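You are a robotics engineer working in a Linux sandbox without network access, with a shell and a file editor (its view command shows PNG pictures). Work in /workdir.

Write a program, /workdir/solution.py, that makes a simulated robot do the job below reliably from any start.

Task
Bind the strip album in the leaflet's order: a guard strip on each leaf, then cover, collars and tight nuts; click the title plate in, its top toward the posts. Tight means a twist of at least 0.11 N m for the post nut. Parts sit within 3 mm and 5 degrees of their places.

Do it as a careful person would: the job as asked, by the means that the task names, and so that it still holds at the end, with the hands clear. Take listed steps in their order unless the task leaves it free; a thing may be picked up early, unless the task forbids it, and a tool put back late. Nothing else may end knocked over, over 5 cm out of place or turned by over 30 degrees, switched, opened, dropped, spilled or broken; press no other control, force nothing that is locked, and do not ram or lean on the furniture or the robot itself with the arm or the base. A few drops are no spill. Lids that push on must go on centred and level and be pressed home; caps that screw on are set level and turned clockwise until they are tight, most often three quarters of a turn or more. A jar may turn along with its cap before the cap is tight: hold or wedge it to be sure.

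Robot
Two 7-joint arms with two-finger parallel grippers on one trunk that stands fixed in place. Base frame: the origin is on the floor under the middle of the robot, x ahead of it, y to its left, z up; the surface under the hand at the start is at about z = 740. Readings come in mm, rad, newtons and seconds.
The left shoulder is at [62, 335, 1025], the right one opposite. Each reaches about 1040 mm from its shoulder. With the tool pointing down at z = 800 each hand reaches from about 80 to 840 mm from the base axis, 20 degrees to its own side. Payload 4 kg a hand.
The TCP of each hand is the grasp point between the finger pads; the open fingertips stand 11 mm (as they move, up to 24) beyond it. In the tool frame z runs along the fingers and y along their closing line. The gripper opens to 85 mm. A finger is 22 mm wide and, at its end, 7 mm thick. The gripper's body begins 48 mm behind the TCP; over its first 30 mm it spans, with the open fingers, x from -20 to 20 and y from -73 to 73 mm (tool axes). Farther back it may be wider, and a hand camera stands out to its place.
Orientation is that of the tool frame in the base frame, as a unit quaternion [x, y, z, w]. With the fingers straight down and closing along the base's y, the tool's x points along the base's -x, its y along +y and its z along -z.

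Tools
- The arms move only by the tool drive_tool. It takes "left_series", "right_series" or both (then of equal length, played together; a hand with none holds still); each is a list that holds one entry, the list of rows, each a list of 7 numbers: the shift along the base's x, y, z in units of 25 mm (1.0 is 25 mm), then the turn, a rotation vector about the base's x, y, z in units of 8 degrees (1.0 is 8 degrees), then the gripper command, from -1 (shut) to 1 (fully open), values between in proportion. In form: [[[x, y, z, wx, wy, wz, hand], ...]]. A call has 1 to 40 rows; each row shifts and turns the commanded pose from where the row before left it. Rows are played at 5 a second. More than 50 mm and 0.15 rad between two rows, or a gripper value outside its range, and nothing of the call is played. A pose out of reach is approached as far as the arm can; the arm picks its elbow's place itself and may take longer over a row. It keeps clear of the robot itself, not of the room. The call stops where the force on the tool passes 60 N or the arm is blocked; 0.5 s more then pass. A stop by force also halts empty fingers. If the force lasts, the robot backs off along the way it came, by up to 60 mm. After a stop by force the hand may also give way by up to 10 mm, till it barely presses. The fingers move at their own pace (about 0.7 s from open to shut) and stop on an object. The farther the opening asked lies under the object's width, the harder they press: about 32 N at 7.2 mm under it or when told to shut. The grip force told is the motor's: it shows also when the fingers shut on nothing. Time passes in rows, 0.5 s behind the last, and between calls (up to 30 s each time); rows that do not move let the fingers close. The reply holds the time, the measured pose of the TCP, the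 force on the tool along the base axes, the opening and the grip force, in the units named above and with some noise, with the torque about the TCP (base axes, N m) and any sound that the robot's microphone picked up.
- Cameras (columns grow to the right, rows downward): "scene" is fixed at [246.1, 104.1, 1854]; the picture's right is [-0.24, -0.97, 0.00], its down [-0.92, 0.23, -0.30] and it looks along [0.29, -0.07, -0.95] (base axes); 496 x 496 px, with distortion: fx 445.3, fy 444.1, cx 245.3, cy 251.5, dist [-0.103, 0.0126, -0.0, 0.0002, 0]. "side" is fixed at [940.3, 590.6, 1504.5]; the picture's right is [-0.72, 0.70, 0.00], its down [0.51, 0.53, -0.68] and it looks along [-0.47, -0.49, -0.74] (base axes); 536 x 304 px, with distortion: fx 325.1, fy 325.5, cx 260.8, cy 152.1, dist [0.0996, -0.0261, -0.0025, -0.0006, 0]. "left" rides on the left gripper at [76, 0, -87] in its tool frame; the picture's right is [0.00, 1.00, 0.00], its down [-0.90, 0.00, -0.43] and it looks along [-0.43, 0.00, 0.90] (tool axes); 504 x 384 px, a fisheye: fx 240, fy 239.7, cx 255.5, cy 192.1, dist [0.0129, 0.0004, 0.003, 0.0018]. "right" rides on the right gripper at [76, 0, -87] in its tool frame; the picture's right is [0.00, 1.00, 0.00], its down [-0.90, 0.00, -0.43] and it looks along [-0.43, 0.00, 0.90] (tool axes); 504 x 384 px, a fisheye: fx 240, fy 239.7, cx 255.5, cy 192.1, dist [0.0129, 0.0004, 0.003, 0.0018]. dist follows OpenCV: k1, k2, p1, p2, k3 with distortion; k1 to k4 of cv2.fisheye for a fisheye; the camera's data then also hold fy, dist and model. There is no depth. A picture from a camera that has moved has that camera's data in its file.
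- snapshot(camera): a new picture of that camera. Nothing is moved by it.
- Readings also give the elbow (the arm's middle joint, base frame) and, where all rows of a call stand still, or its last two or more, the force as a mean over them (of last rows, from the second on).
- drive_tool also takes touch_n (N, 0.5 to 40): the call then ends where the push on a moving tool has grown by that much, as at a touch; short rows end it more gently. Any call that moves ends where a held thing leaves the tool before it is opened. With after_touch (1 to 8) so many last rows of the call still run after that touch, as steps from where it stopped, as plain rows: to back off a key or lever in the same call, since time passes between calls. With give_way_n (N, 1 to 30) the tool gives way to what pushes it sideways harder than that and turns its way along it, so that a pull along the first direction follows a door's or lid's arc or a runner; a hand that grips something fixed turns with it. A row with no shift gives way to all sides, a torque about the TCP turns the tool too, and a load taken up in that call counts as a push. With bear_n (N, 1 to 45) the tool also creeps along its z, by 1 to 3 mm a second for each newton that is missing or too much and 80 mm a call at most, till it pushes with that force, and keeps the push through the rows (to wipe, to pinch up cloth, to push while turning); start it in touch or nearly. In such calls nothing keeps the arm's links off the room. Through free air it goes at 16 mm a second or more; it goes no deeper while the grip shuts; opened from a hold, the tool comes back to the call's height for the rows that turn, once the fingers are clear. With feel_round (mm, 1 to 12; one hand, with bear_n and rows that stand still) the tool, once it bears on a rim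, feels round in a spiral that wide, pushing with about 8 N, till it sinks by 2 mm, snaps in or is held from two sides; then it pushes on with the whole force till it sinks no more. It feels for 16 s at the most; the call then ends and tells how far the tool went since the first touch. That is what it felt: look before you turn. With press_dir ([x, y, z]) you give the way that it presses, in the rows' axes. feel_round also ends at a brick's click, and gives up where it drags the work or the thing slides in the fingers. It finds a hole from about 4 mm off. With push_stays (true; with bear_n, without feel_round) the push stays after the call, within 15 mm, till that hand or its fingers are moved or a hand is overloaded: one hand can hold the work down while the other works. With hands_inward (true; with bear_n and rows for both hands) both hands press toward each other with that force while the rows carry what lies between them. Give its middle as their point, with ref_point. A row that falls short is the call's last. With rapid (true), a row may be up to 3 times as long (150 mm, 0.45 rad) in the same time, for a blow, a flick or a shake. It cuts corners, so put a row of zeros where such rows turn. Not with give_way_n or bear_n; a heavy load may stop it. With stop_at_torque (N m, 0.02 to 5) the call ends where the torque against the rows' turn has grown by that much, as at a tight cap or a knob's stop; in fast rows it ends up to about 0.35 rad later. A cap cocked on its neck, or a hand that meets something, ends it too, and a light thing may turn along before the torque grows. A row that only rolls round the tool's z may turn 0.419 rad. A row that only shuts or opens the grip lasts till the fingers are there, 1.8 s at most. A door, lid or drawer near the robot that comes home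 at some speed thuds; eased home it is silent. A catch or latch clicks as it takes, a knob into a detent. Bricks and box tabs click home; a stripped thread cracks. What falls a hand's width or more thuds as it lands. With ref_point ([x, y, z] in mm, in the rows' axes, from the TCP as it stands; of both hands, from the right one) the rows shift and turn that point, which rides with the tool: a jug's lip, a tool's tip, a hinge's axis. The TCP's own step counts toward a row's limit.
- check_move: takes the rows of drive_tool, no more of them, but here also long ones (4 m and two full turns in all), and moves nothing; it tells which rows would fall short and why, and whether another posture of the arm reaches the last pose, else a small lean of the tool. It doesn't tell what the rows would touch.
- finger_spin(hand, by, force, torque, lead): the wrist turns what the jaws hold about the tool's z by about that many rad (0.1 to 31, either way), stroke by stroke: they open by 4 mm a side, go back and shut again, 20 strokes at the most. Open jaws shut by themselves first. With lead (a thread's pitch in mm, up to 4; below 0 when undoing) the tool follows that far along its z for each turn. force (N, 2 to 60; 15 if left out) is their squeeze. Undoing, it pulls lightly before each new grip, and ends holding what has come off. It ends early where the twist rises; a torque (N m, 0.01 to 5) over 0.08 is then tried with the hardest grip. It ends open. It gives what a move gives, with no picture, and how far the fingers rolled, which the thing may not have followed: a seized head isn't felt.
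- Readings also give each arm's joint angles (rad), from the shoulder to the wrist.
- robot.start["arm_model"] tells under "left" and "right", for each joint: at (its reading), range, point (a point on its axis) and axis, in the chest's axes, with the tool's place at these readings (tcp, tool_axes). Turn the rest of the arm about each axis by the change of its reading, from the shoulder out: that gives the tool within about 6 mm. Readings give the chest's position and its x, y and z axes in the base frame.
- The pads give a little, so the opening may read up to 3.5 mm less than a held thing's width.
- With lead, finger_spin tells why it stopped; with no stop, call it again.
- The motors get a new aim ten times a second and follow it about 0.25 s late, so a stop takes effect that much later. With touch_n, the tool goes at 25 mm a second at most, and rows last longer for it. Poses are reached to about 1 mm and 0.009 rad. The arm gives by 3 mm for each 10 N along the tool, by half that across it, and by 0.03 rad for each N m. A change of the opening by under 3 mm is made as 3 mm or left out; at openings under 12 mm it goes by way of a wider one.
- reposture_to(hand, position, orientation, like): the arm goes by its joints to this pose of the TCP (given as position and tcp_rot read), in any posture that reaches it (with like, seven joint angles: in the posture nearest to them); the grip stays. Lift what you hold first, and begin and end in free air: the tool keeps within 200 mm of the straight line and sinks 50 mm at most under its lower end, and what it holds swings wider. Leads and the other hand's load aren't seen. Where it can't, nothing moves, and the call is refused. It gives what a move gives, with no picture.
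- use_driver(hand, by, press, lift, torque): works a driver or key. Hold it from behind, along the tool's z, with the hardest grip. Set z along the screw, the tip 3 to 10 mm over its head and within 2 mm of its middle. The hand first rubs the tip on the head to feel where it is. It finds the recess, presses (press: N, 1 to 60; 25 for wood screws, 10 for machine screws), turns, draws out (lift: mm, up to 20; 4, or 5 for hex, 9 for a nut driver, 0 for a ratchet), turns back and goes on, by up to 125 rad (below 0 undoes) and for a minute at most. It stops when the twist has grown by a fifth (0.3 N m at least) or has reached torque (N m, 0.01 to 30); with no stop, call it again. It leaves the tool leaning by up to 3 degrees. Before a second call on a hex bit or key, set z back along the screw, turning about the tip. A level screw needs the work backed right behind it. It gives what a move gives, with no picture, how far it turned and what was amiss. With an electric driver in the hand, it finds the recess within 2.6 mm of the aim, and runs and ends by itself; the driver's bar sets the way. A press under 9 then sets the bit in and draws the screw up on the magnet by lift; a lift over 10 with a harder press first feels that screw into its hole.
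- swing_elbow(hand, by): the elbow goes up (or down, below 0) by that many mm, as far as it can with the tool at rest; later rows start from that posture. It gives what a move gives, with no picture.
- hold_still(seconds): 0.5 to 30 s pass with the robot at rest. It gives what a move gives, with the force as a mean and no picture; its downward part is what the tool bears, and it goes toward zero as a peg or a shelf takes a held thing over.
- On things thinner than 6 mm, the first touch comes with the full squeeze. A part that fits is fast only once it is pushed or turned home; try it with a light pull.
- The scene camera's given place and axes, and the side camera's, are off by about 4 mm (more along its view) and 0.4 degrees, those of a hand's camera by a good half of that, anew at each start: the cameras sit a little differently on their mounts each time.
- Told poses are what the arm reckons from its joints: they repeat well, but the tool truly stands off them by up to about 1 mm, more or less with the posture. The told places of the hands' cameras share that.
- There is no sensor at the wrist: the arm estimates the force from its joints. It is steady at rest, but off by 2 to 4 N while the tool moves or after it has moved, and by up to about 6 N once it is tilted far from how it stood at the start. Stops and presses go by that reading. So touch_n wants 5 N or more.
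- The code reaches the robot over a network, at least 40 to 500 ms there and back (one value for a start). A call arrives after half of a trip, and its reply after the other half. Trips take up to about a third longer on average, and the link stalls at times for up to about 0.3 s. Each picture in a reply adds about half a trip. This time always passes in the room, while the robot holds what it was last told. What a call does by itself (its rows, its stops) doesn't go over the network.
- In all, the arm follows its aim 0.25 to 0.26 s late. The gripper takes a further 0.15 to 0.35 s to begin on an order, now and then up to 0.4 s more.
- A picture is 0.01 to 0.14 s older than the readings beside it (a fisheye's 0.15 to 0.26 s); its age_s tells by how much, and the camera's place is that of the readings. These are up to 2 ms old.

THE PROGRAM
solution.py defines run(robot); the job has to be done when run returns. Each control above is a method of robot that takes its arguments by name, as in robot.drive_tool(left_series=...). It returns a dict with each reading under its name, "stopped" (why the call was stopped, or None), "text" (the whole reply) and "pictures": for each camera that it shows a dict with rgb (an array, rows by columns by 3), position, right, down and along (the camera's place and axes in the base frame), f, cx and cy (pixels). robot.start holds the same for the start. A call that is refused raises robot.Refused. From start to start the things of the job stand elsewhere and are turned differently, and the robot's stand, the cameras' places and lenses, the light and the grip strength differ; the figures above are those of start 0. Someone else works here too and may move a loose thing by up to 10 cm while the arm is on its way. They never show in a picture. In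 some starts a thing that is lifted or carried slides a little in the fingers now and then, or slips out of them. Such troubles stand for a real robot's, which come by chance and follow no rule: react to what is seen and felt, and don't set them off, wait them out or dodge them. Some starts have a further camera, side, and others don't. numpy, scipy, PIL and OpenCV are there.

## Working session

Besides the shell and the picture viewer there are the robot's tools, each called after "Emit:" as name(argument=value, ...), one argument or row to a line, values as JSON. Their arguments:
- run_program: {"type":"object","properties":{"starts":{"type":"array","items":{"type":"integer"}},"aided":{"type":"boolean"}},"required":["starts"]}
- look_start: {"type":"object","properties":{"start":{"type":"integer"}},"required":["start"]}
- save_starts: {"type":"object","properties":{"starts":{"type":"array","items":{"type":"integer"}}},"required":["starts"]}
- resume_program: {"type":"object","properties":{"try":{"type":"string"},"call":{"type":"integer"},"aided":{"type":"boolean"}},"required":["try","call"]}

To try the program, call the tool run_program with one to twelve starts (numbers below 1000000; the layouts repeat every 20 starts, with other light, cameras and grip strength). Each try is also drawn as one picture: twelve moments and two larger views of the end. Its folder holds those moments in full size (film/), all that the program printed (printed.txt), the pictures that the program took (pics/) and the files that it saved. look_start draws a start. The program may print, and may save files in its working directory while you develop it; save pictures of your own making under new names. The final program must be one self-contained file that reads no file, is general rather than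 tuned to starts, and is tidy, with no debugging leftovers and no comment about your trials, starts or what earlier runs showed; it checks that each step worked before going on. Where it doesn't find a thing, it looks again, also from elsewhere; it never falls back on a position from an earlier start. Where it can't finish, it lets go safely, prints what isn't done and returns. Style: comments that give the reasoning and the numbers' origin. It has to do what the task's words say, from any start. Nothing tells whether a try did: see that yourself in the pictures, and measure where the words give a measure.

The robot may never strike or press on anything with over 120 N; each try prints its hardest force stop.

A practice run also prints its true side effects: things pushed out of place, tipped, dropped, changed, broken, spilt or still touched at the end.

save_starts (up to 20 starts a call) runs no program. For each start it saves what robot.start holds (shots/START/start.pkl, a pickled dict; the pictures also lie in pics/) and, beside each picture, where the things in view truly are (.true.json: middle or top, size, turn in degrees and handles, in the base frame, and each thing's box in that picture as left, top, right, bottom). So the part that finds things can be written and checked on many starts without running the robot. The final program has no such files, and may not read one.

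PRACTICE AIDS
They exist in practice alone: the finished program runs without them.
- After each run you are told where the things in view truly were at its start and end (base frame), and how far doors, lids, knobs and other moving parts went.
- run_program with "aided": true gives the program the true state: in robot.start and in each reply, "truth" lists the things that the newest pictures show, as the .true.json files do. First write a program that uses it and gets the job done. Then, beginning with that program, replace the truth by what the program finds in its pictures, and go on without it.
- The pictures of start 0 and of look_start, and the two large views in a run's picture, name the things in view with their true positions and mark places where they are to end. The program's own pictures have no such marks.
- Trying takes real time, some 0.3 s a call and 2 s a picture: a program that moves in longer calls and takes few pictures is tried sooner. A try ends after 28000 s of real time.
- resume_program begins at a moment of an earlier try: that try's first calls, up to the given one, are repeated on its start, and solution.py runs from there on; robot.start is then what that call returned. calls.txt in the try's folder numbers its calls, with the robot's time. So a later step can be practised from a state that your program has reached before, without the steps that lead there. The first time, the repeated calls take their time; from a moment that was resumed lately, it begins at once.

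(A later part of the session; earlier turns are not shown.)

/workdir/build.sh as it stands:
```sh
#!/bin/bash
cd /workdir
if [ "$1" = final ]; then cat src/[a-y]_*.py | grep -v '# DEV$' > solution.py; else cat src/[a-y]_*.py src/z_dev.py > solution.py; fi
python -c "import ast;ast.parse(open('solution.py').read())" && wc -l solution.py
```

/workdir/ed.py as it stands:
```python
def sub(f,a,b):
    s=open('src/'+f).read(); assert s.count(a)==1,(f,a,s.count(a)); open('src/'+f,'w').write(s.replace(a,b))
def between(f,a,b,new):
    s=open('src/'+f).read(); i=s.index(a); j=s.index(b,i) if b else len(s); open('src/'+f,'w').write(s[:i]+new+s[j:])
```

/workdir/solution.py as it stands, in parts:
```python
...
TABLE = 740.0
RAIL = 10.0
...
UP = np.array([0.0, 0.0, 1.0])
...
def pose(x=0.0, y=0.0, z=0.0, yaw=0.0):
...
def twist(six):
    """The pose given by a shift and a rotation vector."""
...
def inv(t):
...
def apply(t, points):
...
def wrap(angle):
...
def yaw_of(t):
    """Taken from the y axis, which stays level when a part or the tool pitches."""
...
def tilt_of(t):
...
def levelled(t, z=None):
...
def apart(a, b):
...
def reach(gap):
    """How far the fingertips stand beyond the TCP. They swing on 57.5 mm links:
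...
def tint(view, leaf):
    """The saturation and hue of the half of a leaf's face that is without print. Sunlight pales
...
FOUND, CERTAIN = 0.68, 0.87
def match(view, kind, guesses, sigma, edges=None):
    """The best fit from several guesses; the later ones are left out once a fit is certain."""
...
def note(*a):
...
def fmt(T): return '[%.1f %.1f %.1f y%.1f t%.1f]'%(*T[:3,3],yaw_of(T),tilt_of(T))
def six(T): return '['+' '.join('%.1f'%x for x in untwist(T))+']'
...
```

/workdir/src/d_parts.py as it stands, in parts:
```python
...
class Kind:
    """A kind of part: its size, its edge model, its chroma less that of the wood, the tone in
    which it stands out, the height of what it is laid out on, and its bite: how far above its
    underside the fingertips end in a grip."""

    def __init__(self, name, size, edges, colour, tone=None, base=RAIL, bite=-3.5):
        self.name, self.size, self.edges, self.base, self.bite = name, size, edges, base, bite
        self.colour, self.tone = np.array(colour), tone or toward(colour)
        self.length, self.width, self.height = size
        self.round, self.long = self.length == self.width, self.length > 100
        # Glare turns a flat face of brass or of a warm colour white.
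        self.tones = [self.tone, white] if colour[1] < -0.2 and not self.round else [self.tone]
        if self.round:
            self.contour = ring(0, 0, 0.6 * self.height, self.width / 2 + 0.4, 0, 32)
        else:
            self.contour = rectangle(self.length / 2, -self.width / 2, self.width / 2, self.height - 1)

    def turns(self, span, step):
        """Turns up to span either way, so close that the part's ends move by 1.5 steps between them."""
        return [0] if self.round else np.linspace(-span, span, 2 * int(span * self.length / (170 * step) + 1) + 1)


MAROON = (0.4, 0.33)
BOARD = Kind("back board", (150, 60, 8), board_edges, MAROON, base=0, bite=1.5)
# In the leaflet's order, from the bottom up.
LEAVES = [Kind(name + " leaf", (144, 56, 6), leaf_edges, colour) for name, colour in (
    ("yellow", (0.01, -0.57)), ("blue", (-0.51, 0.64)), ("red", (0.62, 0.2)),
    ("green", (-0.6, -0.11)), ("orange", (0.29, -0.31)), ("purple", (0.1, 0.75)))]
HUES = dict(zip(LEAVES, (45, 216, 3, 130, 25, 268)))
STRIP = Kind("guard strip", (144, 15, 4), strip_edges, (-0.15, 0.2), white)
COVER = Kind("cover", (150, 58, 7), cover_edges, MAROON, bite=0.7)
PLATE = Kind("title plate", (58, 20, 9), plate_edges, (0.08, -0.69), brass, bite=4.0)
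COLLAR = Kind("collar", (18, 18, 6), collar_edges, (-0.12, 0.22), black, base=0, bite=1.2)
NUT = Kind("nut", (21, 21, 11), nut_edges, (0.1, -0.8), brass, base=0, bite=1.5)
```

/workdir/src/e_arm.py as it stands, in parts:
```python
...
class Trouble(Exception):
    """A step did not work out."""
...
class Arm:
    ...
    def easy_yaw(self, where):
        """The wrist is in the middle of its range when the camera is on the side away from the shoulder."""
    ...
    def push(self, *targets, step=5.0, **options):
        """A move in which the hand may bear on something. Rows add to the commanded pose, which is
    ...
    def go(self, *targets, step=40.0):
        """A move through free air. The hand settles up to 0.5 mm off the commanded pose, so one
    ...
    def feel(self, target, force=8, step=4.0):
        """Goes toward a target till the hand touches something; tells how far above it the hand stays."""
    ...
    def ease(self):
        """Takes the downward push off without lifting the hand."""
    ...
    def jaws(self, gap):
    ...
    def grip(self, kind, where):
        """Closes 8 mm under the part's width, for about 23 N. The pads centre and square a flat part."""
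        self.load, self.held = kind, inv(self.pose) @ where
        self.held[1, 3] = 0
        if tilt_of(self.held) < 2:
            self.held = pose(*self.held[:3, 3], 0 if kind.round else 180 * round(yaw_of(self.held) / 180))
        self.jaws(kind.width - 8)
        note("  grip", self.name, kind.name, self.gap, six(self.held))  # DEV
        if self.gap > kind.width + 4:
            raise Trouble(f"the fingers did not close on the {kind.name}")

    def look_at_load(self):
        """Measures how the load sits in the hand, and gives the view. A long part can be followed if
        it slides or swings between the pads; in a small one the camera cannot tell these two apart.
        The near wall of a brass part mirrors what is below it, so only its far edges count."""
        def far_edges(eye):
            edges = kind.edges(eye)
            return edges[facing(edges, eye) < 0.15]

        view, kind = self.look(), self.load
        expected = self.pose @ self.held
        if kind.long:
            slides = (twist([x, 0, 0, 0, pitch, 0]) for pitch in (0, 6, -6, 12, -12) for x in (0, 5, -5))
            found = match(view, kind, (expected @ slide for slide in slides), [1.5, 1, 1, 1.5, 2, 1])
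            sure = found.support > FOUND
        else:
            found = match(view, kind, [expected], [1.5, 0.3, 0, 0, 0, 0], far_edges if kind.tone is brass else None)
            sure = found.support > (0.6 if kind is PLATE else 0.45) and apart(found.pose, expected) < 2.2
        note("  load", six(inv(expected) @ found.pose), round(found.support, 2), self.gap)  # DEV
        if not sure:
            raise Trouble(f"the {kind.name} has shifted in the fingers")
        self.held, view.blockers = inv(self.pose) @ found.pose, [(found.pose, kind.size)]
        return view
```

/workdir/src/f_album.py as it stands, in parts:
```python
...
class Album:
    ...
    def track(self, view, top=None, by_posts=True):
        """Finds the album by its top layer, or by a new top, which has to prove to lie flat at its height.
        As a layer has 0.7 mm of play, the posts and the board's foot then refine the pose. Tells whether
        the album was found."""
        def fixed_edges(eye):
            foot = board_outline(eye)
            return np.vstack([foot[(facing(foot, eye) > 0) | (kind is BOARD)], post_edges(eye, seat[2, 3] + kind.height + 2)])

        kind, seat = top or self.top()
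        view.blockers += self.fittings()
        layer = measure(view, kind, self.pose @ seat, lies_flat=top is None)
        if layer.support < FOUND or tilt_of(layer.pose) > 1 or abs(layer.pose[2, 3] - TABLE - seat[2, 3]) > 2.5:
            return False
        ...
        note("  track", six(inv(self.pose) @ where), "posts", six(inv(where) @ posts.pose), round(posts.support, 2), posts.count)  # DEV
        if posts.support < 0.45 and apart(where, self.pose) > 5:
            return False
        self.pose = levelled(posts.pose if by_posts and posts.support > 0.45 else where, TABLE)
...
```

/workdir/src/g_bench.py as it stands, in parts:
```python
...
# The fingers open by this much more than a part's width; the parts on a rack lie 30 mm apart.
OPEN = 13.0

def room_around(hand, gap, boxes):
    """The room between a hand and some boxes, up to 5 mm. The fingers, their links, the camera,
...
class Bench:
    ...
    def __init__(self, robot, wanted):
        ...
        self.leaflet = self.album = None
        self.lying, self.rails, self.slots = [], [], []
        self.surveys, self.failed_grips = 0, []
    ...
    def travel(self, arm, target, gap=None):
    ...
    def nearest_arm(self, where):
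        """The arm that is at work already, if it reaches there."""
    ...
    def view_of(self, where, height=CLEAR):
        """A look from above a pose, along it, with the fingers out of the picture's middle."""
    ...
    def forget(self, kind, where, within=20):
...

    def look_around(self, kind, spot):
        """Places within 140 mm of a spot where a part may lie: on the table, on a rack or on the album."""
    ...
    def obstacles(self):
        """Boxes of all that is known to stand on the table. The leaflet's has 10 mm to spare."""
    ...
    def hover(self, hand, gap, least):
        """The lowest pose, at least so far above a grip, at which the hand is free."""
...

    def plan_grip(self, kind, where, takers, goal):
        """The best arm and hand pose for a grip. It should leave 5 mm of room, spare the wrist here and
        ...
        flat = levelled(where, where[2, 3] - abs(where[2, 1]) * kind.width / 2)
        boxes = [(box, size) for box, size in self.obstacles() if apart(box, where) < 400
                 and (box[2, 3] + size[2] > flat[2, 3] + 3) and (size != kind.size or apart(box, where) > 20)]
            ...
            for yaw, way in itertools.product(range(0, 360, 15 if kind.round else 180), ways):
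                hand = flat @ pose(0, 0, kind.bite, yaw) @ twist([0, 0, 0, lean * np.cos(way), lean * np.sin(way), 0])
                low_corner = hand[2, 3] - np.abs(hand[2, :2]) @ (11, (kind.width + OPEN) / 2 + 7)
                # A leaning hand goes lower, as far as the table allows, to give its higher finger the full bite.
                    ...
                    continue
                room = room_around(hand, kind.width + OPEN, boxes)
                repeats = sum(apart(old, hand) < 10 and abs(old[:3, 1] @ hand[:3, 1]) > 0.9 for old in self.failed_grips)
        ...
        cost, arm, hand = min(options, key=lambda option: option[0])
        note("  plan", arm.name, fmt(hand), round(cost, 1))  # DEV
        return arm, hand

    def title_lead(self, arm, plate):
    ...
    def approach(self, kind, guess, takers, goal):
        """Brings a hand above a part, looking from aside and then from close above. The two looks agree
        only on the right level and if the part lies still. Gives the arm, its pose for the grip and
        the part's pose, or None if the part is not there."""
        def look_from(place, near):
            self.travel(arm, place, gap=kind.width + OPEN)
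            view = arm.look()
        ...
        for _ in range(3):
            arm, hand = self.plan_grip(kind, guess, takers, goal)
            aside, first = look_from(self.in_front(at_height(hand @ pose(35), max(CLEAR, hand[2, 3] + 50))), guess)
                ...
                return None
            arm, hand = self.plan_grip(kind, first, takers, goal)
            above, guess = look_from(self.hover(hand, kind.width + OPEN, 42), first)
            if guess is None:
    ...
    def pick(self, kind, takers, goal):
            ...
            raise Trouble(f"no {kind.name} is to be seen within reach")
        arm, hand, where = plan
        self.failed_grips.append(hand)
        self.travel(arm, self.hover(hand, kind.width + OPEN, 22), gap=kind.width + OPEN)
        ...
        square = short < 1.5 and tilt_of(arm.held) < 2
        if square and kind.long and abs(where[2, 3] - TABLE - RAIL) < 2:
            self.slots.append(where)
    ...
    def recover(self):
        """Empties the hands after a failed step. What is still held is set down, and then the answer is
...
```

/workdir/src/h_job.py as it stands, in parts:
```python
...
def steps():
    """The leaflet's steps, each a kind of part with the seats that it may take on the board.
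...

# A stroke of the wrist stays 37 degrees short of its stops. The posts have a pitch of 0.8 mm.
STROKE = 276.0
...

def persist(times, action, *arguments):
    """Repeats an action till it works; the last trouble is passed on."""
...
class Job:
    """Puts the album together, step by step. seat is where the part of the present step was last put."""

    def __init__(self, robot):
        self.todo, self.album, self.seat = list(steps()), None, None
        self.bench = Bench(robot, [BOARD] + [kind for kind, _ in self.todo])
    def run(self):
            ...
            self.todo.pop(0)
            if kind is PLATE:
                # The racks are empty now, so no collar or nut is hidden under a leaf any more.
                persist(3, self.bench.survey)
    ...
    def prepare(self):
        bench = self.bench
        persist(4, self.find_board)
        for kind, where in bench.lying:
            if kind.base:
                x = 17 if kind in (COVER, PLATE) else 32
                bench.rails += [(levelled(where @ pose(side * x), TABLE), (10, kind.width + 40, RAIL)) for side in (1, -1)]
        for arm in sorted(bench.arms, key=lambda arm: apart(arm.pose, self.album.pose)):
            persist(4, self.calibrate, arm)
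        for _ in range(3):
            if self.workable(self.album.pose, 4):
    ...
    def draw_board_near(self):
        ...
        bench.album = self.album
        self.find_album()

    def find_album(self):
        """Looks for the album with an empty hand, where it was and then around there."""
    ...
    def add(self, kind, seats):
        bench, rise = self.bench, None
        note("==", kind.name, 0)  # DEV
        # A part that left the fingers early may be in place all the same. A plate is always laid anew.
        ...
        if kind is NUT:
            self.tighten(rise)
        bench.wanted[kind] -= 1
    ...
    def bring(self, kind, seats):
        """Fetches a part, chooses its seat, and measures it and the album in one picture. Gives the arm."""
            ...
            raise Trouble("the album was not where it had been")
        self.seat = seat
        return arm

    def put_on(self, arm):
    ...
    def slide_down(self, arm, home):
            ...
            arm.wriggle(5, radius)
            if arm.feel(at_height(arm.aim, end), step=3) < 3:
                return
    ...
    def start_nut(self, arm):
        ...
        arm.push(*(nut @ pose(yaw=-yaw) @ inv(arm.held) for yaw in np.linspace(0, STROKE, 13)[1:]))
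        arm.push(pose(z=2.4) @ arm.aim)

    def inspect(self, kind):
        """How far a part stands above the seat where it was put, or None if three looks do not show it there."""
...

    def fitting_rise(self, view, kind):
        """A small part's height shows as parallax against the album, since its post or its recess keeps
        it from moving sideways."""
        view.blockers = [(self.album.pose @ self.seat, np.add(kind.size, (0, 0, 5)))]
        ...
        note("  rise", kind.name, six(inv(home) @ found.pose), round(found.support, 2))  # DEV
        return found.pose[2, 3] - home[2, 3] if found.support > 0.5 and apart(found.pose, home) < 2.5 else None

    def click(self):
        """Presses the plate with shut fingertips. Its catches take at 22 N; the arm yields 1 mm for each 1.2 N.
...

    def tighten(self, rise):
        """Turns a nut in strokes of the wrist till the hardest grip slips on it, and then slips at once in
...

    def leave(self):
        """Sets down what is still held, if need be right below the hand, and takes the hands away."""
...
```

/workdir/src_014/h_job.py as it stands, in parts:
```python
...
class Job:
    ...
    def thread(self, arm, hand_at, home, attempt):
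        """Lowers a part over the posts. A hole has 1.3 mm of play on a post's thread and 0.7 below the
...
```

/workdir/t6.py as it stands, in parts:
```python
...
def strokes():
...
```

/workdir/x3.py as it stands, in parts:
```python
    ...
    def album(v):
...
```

```bash
cd /workdir && cp -r src src_021 && cat > e1.py <<'E'
from ed import *
# ---- deep grips
sub('d_parts.py','''    underside the fingertips end in a grip."""

    def __init__(self, name, size, edges, colour, tone=None, base=RAIL, bite=-3.5):''','''    underside the fingertips end in a grip. Grips are as deep as rack and seat allow, up to
    10.5 mm, so that a part which slides in the fingers is still held."""

    def __init__(self, name, size, edges, colour, tone=None, base=RAIL, bite=-8.5):''')
sub('d_parts.py','(-0.15, 0.2), white)','(-0.15, 0.2), white, bite=-6.5)')
sub('d_parts.py','MAROON, bite=0.7)','MAROON, bite=-3.5)')
sub('d_parts.py','MAROON, base=0, bite=1.5)','MAROON, base=0, bite=0.3)')
sub('d_parts.py','brass, bite=4.0)','brass, bite=2.8)')
sub('d_parts.py','black, base=0, bite=1.2)','black, base=0, bite=0.0)')
sub('d_parts.py','brass, base=0, bite=1.5)','brass, base=0, bite=0.3)')
sub('g_bench.py','OPEN = 13.0','OPEN = 10.0')
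sub('g_bench.py','self.lying, self.rails, self.slots = [], [], []','self.lying, self.rails, self.bars, self.slots = [], [], [], []')
sub('g_bench.py','''    def look_around(self, kind, spot):''','''    def note_racks(self):
        """The racks follow from the parts laid out on them: two rails under each, and a low
        cross bar under the outer side of a leaf that has no neighbour 86 mm further on."""
        for kind, where in self.lying:
            for side in (1, -1) if kind.base else ():
                rail = where @ pose(side * (18 if kind in (COVER, PLATE) else 32))
                self.rails.append((levelled(rail, TABLE), (10, kind.width + 40, RAIL)))
                if kind in LEAVES and all(apart(where @ pose(0, side * 86), other) > 20 for _, other in self.lying):
                    self.bars.append(apply(where, (0, side * 27, 0)))

    def look_around(self, kind, spot):''')
between('h_job.py','''        for kind, where in bench.lying:
            if kind.base:''','''        for arm in sorted(bench.arms''','''        bench.note_racks()
''')
between('g_bench.py','    def plan_grip(','        boxes = [(box, size) for box, size in self.obstacles() if apart(box, where) < 400','''    def fingertips(self, kind, where):
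        """Where the middle between the fingertips goes in a part's frame. A cross bar is 5 mm high and
        juts 3 mm out from under its leaf, so the hand goes to that side and its inner finger pushes
        the leaf out over the bar. After a grip that failed, the fingertips stay above any bar."""
        if any(apart(old, where) < 15 for old in self.failed_grips):
            return 0.0, 0.0, max(kind.bite, -3.5)
        bars = [apply(inv(where), bar) for bar in self.bars if kind in LEAVES]
        return 0.0, sum(5.5 * np.sign(y) for x, y, z in bars if abs(x) < 40 and 15 < abs(y) < 39 and abs(z) < 5), kind.bite

    def plan_grip(self, kind, where, takers, goal):
        """The best arm, hand pose and opening for a grip. It should leave 5 mm of room, spare the wrist here
        and at the goal, and differ from grips that failed. The hand leans only for reach or for room."""
        flat = levelled(where, where[2, 3] - abs(where[2, 1]) * kind.width / 2)
        tips = self.fingertips(kind, flat)
        gap = kind.width + OPEN + 2 * abs(tips[1])
''')
sub('g_bench.py','hand = flat @ pose(0, 0, kind.bite, yaw) @','hand = flat @ pose(*tips, yaw) @')
sub('g_bench.py','(11, (kind.width + OPEN) / 2 + 7)','(11, gap / 2 + 7)')
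sub('g_bench.py','room = room_around(hand, kind.width + OPEN, boxes)','room = room_around(hand, gap, boxes)')
sub('g_bench.py','''        note("  plan", arm.name, fmt(hand), round(cost, 1))  # DEV
        return arm, hand
''','''        note("  plan", arm.name, fmt(hand), round(cost, 1), gap)  # DEV
        return arm, hand, gap
''')
sub('g_bench.py','''Gives the arm, its pose for the grip and
        the part's pose, or None if the part is not there."""''','''Gives the plan for the grip and the part's
        pose, or None if the part is not there."""''')
sub('g_bench.py','self.travel(arm, place, gap=kind.width + OPEN)','self.travel(arm, place, gap)')
sub('g_bench.py','arm, hand = self.plan_grip(kind, guess, takers, goal)','arm, hand, gap = self.plan_grip(kind, guess, takers, goal)')
sub('g_bench.py','arm, hand = self.plan_grip(kind, first, takers, goal)','arm, hand, gap = self.plan_grip(kind, first, takers, goal)')
sub('g_bench.py','self.hover(hand, kind.width + OPEN, 42)','self.hover(hand, gap, 40 - min(0, kind.bite))')
between('g_bench.py','        arm, hand, where = plan\n','        if square and kind.long','''        arm, hand, gap, where = plan
        self.failed_grips.append(hand)
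        self.travel(arm, self.hover(hand, gap, kind.height - kind.bite + 12), gap)
        # Fingers that land on something still hold the part if they cover two thirds of its side.
        if arm.feel(hand) > 1.5:
            if arm.pose[2, 3] - reach(arm.gap) > where[2, 3] + kind.height / 3:
                raise Trouble(f"something is in the way of the {kind.name}")
            arm.ease()
        self.forget(kind, where)
        arm.grip(kind, where)
        self.failed_grips.pop()
        square = tilt_of(arm.held) < 2
''')
# ---- grip: pose after closing
between('e_arm.py','        self.load, self.held = kind, inv(self.pose) @ where\n','        note("  grip"','''        self.load, self.held = kind, inv(self.pose) @ where
        self.jaws(kind.width - 8)
        self.held = inv(self.pose) @ where
        self.held[1, 3] = 0
        if tilt_of(self.held) < 2:
            self.held = pose(*self.held[:3, 3], 0 if kind.round else 180 * round(yaw_of(self.held) / 180))
''')
between('e_arm.py','    def look_at_load(','        def far_edges','''    def look_at_load(self):
        """Measures how the load sits in the hand, and gives the view. A long part can be followed if it
        slides or swings between the pads. In a small one a slide down looks like a shift toward the
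        camera, and is taken for one unless it is more than a grip can be off. The near wall of a
        brass part mirrors what is below it, so only its far edges count."""
''')
between('e_arm.py','            slides = (twist([x, 0, 0, 0, pitch, 0])','        note("  load"','''            slides = (twist([x, 0, z, 0, pitch, 0]) for pitch in (0, 6, -6, 12, -12) for x in (0, 5, -5) for z in (0, -4, -8))
            found = match(view, kind, (expected @ slide for slide in slides), [1.5, 1, 1.5, 1.5, 2, 1])
            sure = found.support > FOUND
        else:
            found = match(view, kind, (self.pose @ pose(x) @ self.held for x in (0, -2.5)), [1.5, 0.3, 0, 0, 0, 0],
                          far_edges if kind.tone is brass else None)
            shift = (inv(self.pose) @ found.pose - self.held)[0, 3]
            sure = found.support > (0.6 if kind is PLATE else 0.45) and -4.5 < shift < 2.2
            if shift < (-1.5 if kind.tone is brass else -0.8):
                ray = apply(self.held, kind.height / 2 * UP) - self.mount[:3, 3]
                found.pose = expected @ pose(z=-shift * ray[2] / ray[0])
''')
sub('f_album.py','''        if posts.support < 0.45 and apart(where, self.pose) > 5:
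''','''        # A layer far from where it should be counts only with the posts in it, or as the cover that is on.
        if posts.support < 0.62 and apart(where, self.pose) > 5 and (top or kind is not COVER):
''')
# ---- tightening
between('h_job.py','# A stroke of the wrist stays','def persist','''# A stroke of the wrist stays 37 degrees short of its stops. The posts have a pitch of 0.8 mm, and
# a nut runs 4.8 mm down its thread before it bears on the collar: RUN is that in strokes.
STROKE = 276.0
LEAD = 0.8 * STROKE / 360
RUN = 4.8 / LEAD


''')
sub('h_job.py','''seat is where the part of the present step was last put."""''','''seat is where the part of the present step was last put;
    if that is a nut, strokes tells how far it has been turned since."""''')
sub('h_job.py','self.todo, self.album, self.seat = list(steps()), None, None','self.todo, self.album, self.seat, self.strokes = list(steps()), None, None, 0')
sub('h_job.py','''        self.seat = seat
        return arm''','''        self.seat, self.strokes = seat, 0
        return arm''')
sub('h_job.py','''        arm.push(pose(z=2.4) @ arm.aim)
''','''        arm.push(pose(z=2.4) @ arm.aim)
        self.strokes = 1
''')
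between('h_job.py','        bench, rise = self.bench, None\n','        if kind is PLATE:\n            self.click()','''        bench = self.bench
        note("==", kind.name, 0)  # DEV
        # A part that left the fingers early may be in place all the same. A plate is always laid anew.
        if bench.recover() or self.seat is None or kind is PLATE or not self.in_place(kind):
            self.seat = None
            self.put_on(self.bring(kind, seats))
            if not self.in_place(kind):
                raise Trouble(f"the {kind.name} is not in its place")
''')
sub('h_job.py','self.tighten(rise)','self.tighten()')
between('h_job.py','    def inspect(self, kind):','    def fitting_rise','''    def in_place(self, kind):
        """Whether one of three looks shows a part on its seat, or a nut not yet run down on its post."""
        allowed = 10 if kind is NUT and self.strokes < RUN else 3
        views = (self.bench.view_of(self.album.pose @ self.seat @ pose(0, y)) for y in (0, -50, 50))
        return any(self.lies_flat(view, kind) if kind.long else self.rise(view, kind) < allowed for view in views)

    def lies_flat(self, view, kind):
        """Leaves that follow each other are 100 degrees of hue apart, so the hue tells the new one from the one below."""
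        if kind in LEAVES and abs(wrap(tint(view, self.album.pose @ self.seat)[1] - HUES[kind])) > 50:
            return False
        return self.album.track(view, (kind, self.seat))

''')
sub('h_job.py','''    def fitting_rise(self, view, kind):
        """A small part's height shows as parallax against the album, since its post or its recess keeps
        it from moving sideways."""''','''    def rise(self, view, kind):
        """How far a small part stands above its seat. That shows as parallax against the album, since its
        post or its recess keeps it from moving sideways."""''')
sub('h_job.py','''            self.find_album()
            return None
''','''            self.find_album()
            return np.inf
''')
sub('h_job.py','apart(found.pose, home) < 2.5 else None','apart(found.pose, home) < 2.5 else np.inf')
between('h_job.py','    def tighten(self, rise):','    def leave(self):','''    def tighten(self):
        """Turns a nut in strokes of the wrist till it has had its whole run and the hardest grip slips on
        it all through a quarter stroke. That grip passes on 0.13 to 0.2 N m, more than the 0.11 that
        count as tight. The first strokes are light and let the nut centre itself in the hand."""
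        def hand():
            return home @ pose(z=max(0.0, RUN - self.strokes) * LEAD)

        nut = self.album.pose @ self.seat
        arm = self.bench.nearest_arm(nut)
        home = pose(*apply(nut, (1.5 + reach(NUT.width)) * UP), arm.easy_yaw(nut) + STROKE / 2)
        self.bench.travel(arm, hand() @ pose(z=15), gap=30)
        if arm.feel(hand()) > 3:
            raise Trouble("the fingers do not pass the nut")
        while self.strokes < RUN - 2:
            self.light_stroke(arm, hand())
        for _ in range(12):
            if self.hard_stroke(arm, hand()) > 2.6 and self.strokes > RUN + 0.25:
                if not self.in_place(NUT):
                    raise Trouble("the nut is not down on its collar")
                return
        raise Trouble("the nut does not get tight")

    def light_stroke(self, arm, hand):
        arm.go(hand)
        arm.jaws(NUT.width - 3.5)
        arm.push(hand @ pose(z=-3), hand @ pose(0, 0, -3, -STROKE), hand @ pose(0, 0, -LEAD, -STROKE))
        arm.jaws(30)
        self.strokes += 1

    def hard_stroke(self, arm, hand):
        """Turns a nut with the hardest grip while bearing on it with 10 N, which keeps the album from
        turning along. Pads that slip round the nut slip down it too: the hand then sinks 3 to 4 mm in
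        a quarter of the stroke, against 0.15 with the thread. Tells how far it sank in the last quarter."""
        arm.go(hand)
        arm.jaws(0)
        if abs(arm.gap - NUT.width) > 4:
            arm.jaws(30)
            raise Trouble("the fingers did not close on the nut")
        arm.push(hand @ pose(z=-7))
        for quarter in range(1, 5):
            level = arm.pose[2, 3]
            arm.push(hand @ pose(0, 0, -7, -STROKE * quarter / 4))
            self.strokes, sunk = self.strokes + 0.25, level - arm.pose[2, 3]
            note("  quarter", quarter - 1, round(sunk, 1), six(inv(arm.aim) @ arm.pose), R.last[arm.name + "_force"], R.last[arm.name + "_ft_torque"][2], R.last[arm.name + "_gripper_force"], arm.heard[-30:], self.strokes)  # DEV
            if sunk > 1.5:
                break
        arm.ease()
        arm.jaws(30)
        return sunk

''')
E
python e1.py && ./build.sh && python -m pyflakes solution.py | head
```

```text
1710 solution.py
python3.13: No module named pyflakes
```

```bash
cd /workdir && cat > e2.py <<'E'
from ed import *
sub('g_bench.py','''        if any(apart(old, where) < 15 for old in self.failed_grips):
            return 0.0, 0.0, max(kind.bite, -3.5)
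''','''        if where[2, 3] < TABLE + RAIL - 2 or any(apart(old, where) < 15 for old in self.failed_grips):
            return 0.0, 0.0, max(kind.bite, -3.5, TABLE - where[2, 3])
''')
sub('g_bench.py','for x, y, z in bars if abs(x) < 40 and 15 < abs(y) < 39 and abs(z) < 5)','for x, y, _ in bars if abs(x) < 40 and 15 < abs(y) < 39)')
sub('h_job.py','step=3) < 3:','step=3) < 2.2:')
E
python e2.py && ./build.sh
```

```text
1710 solution.py
```

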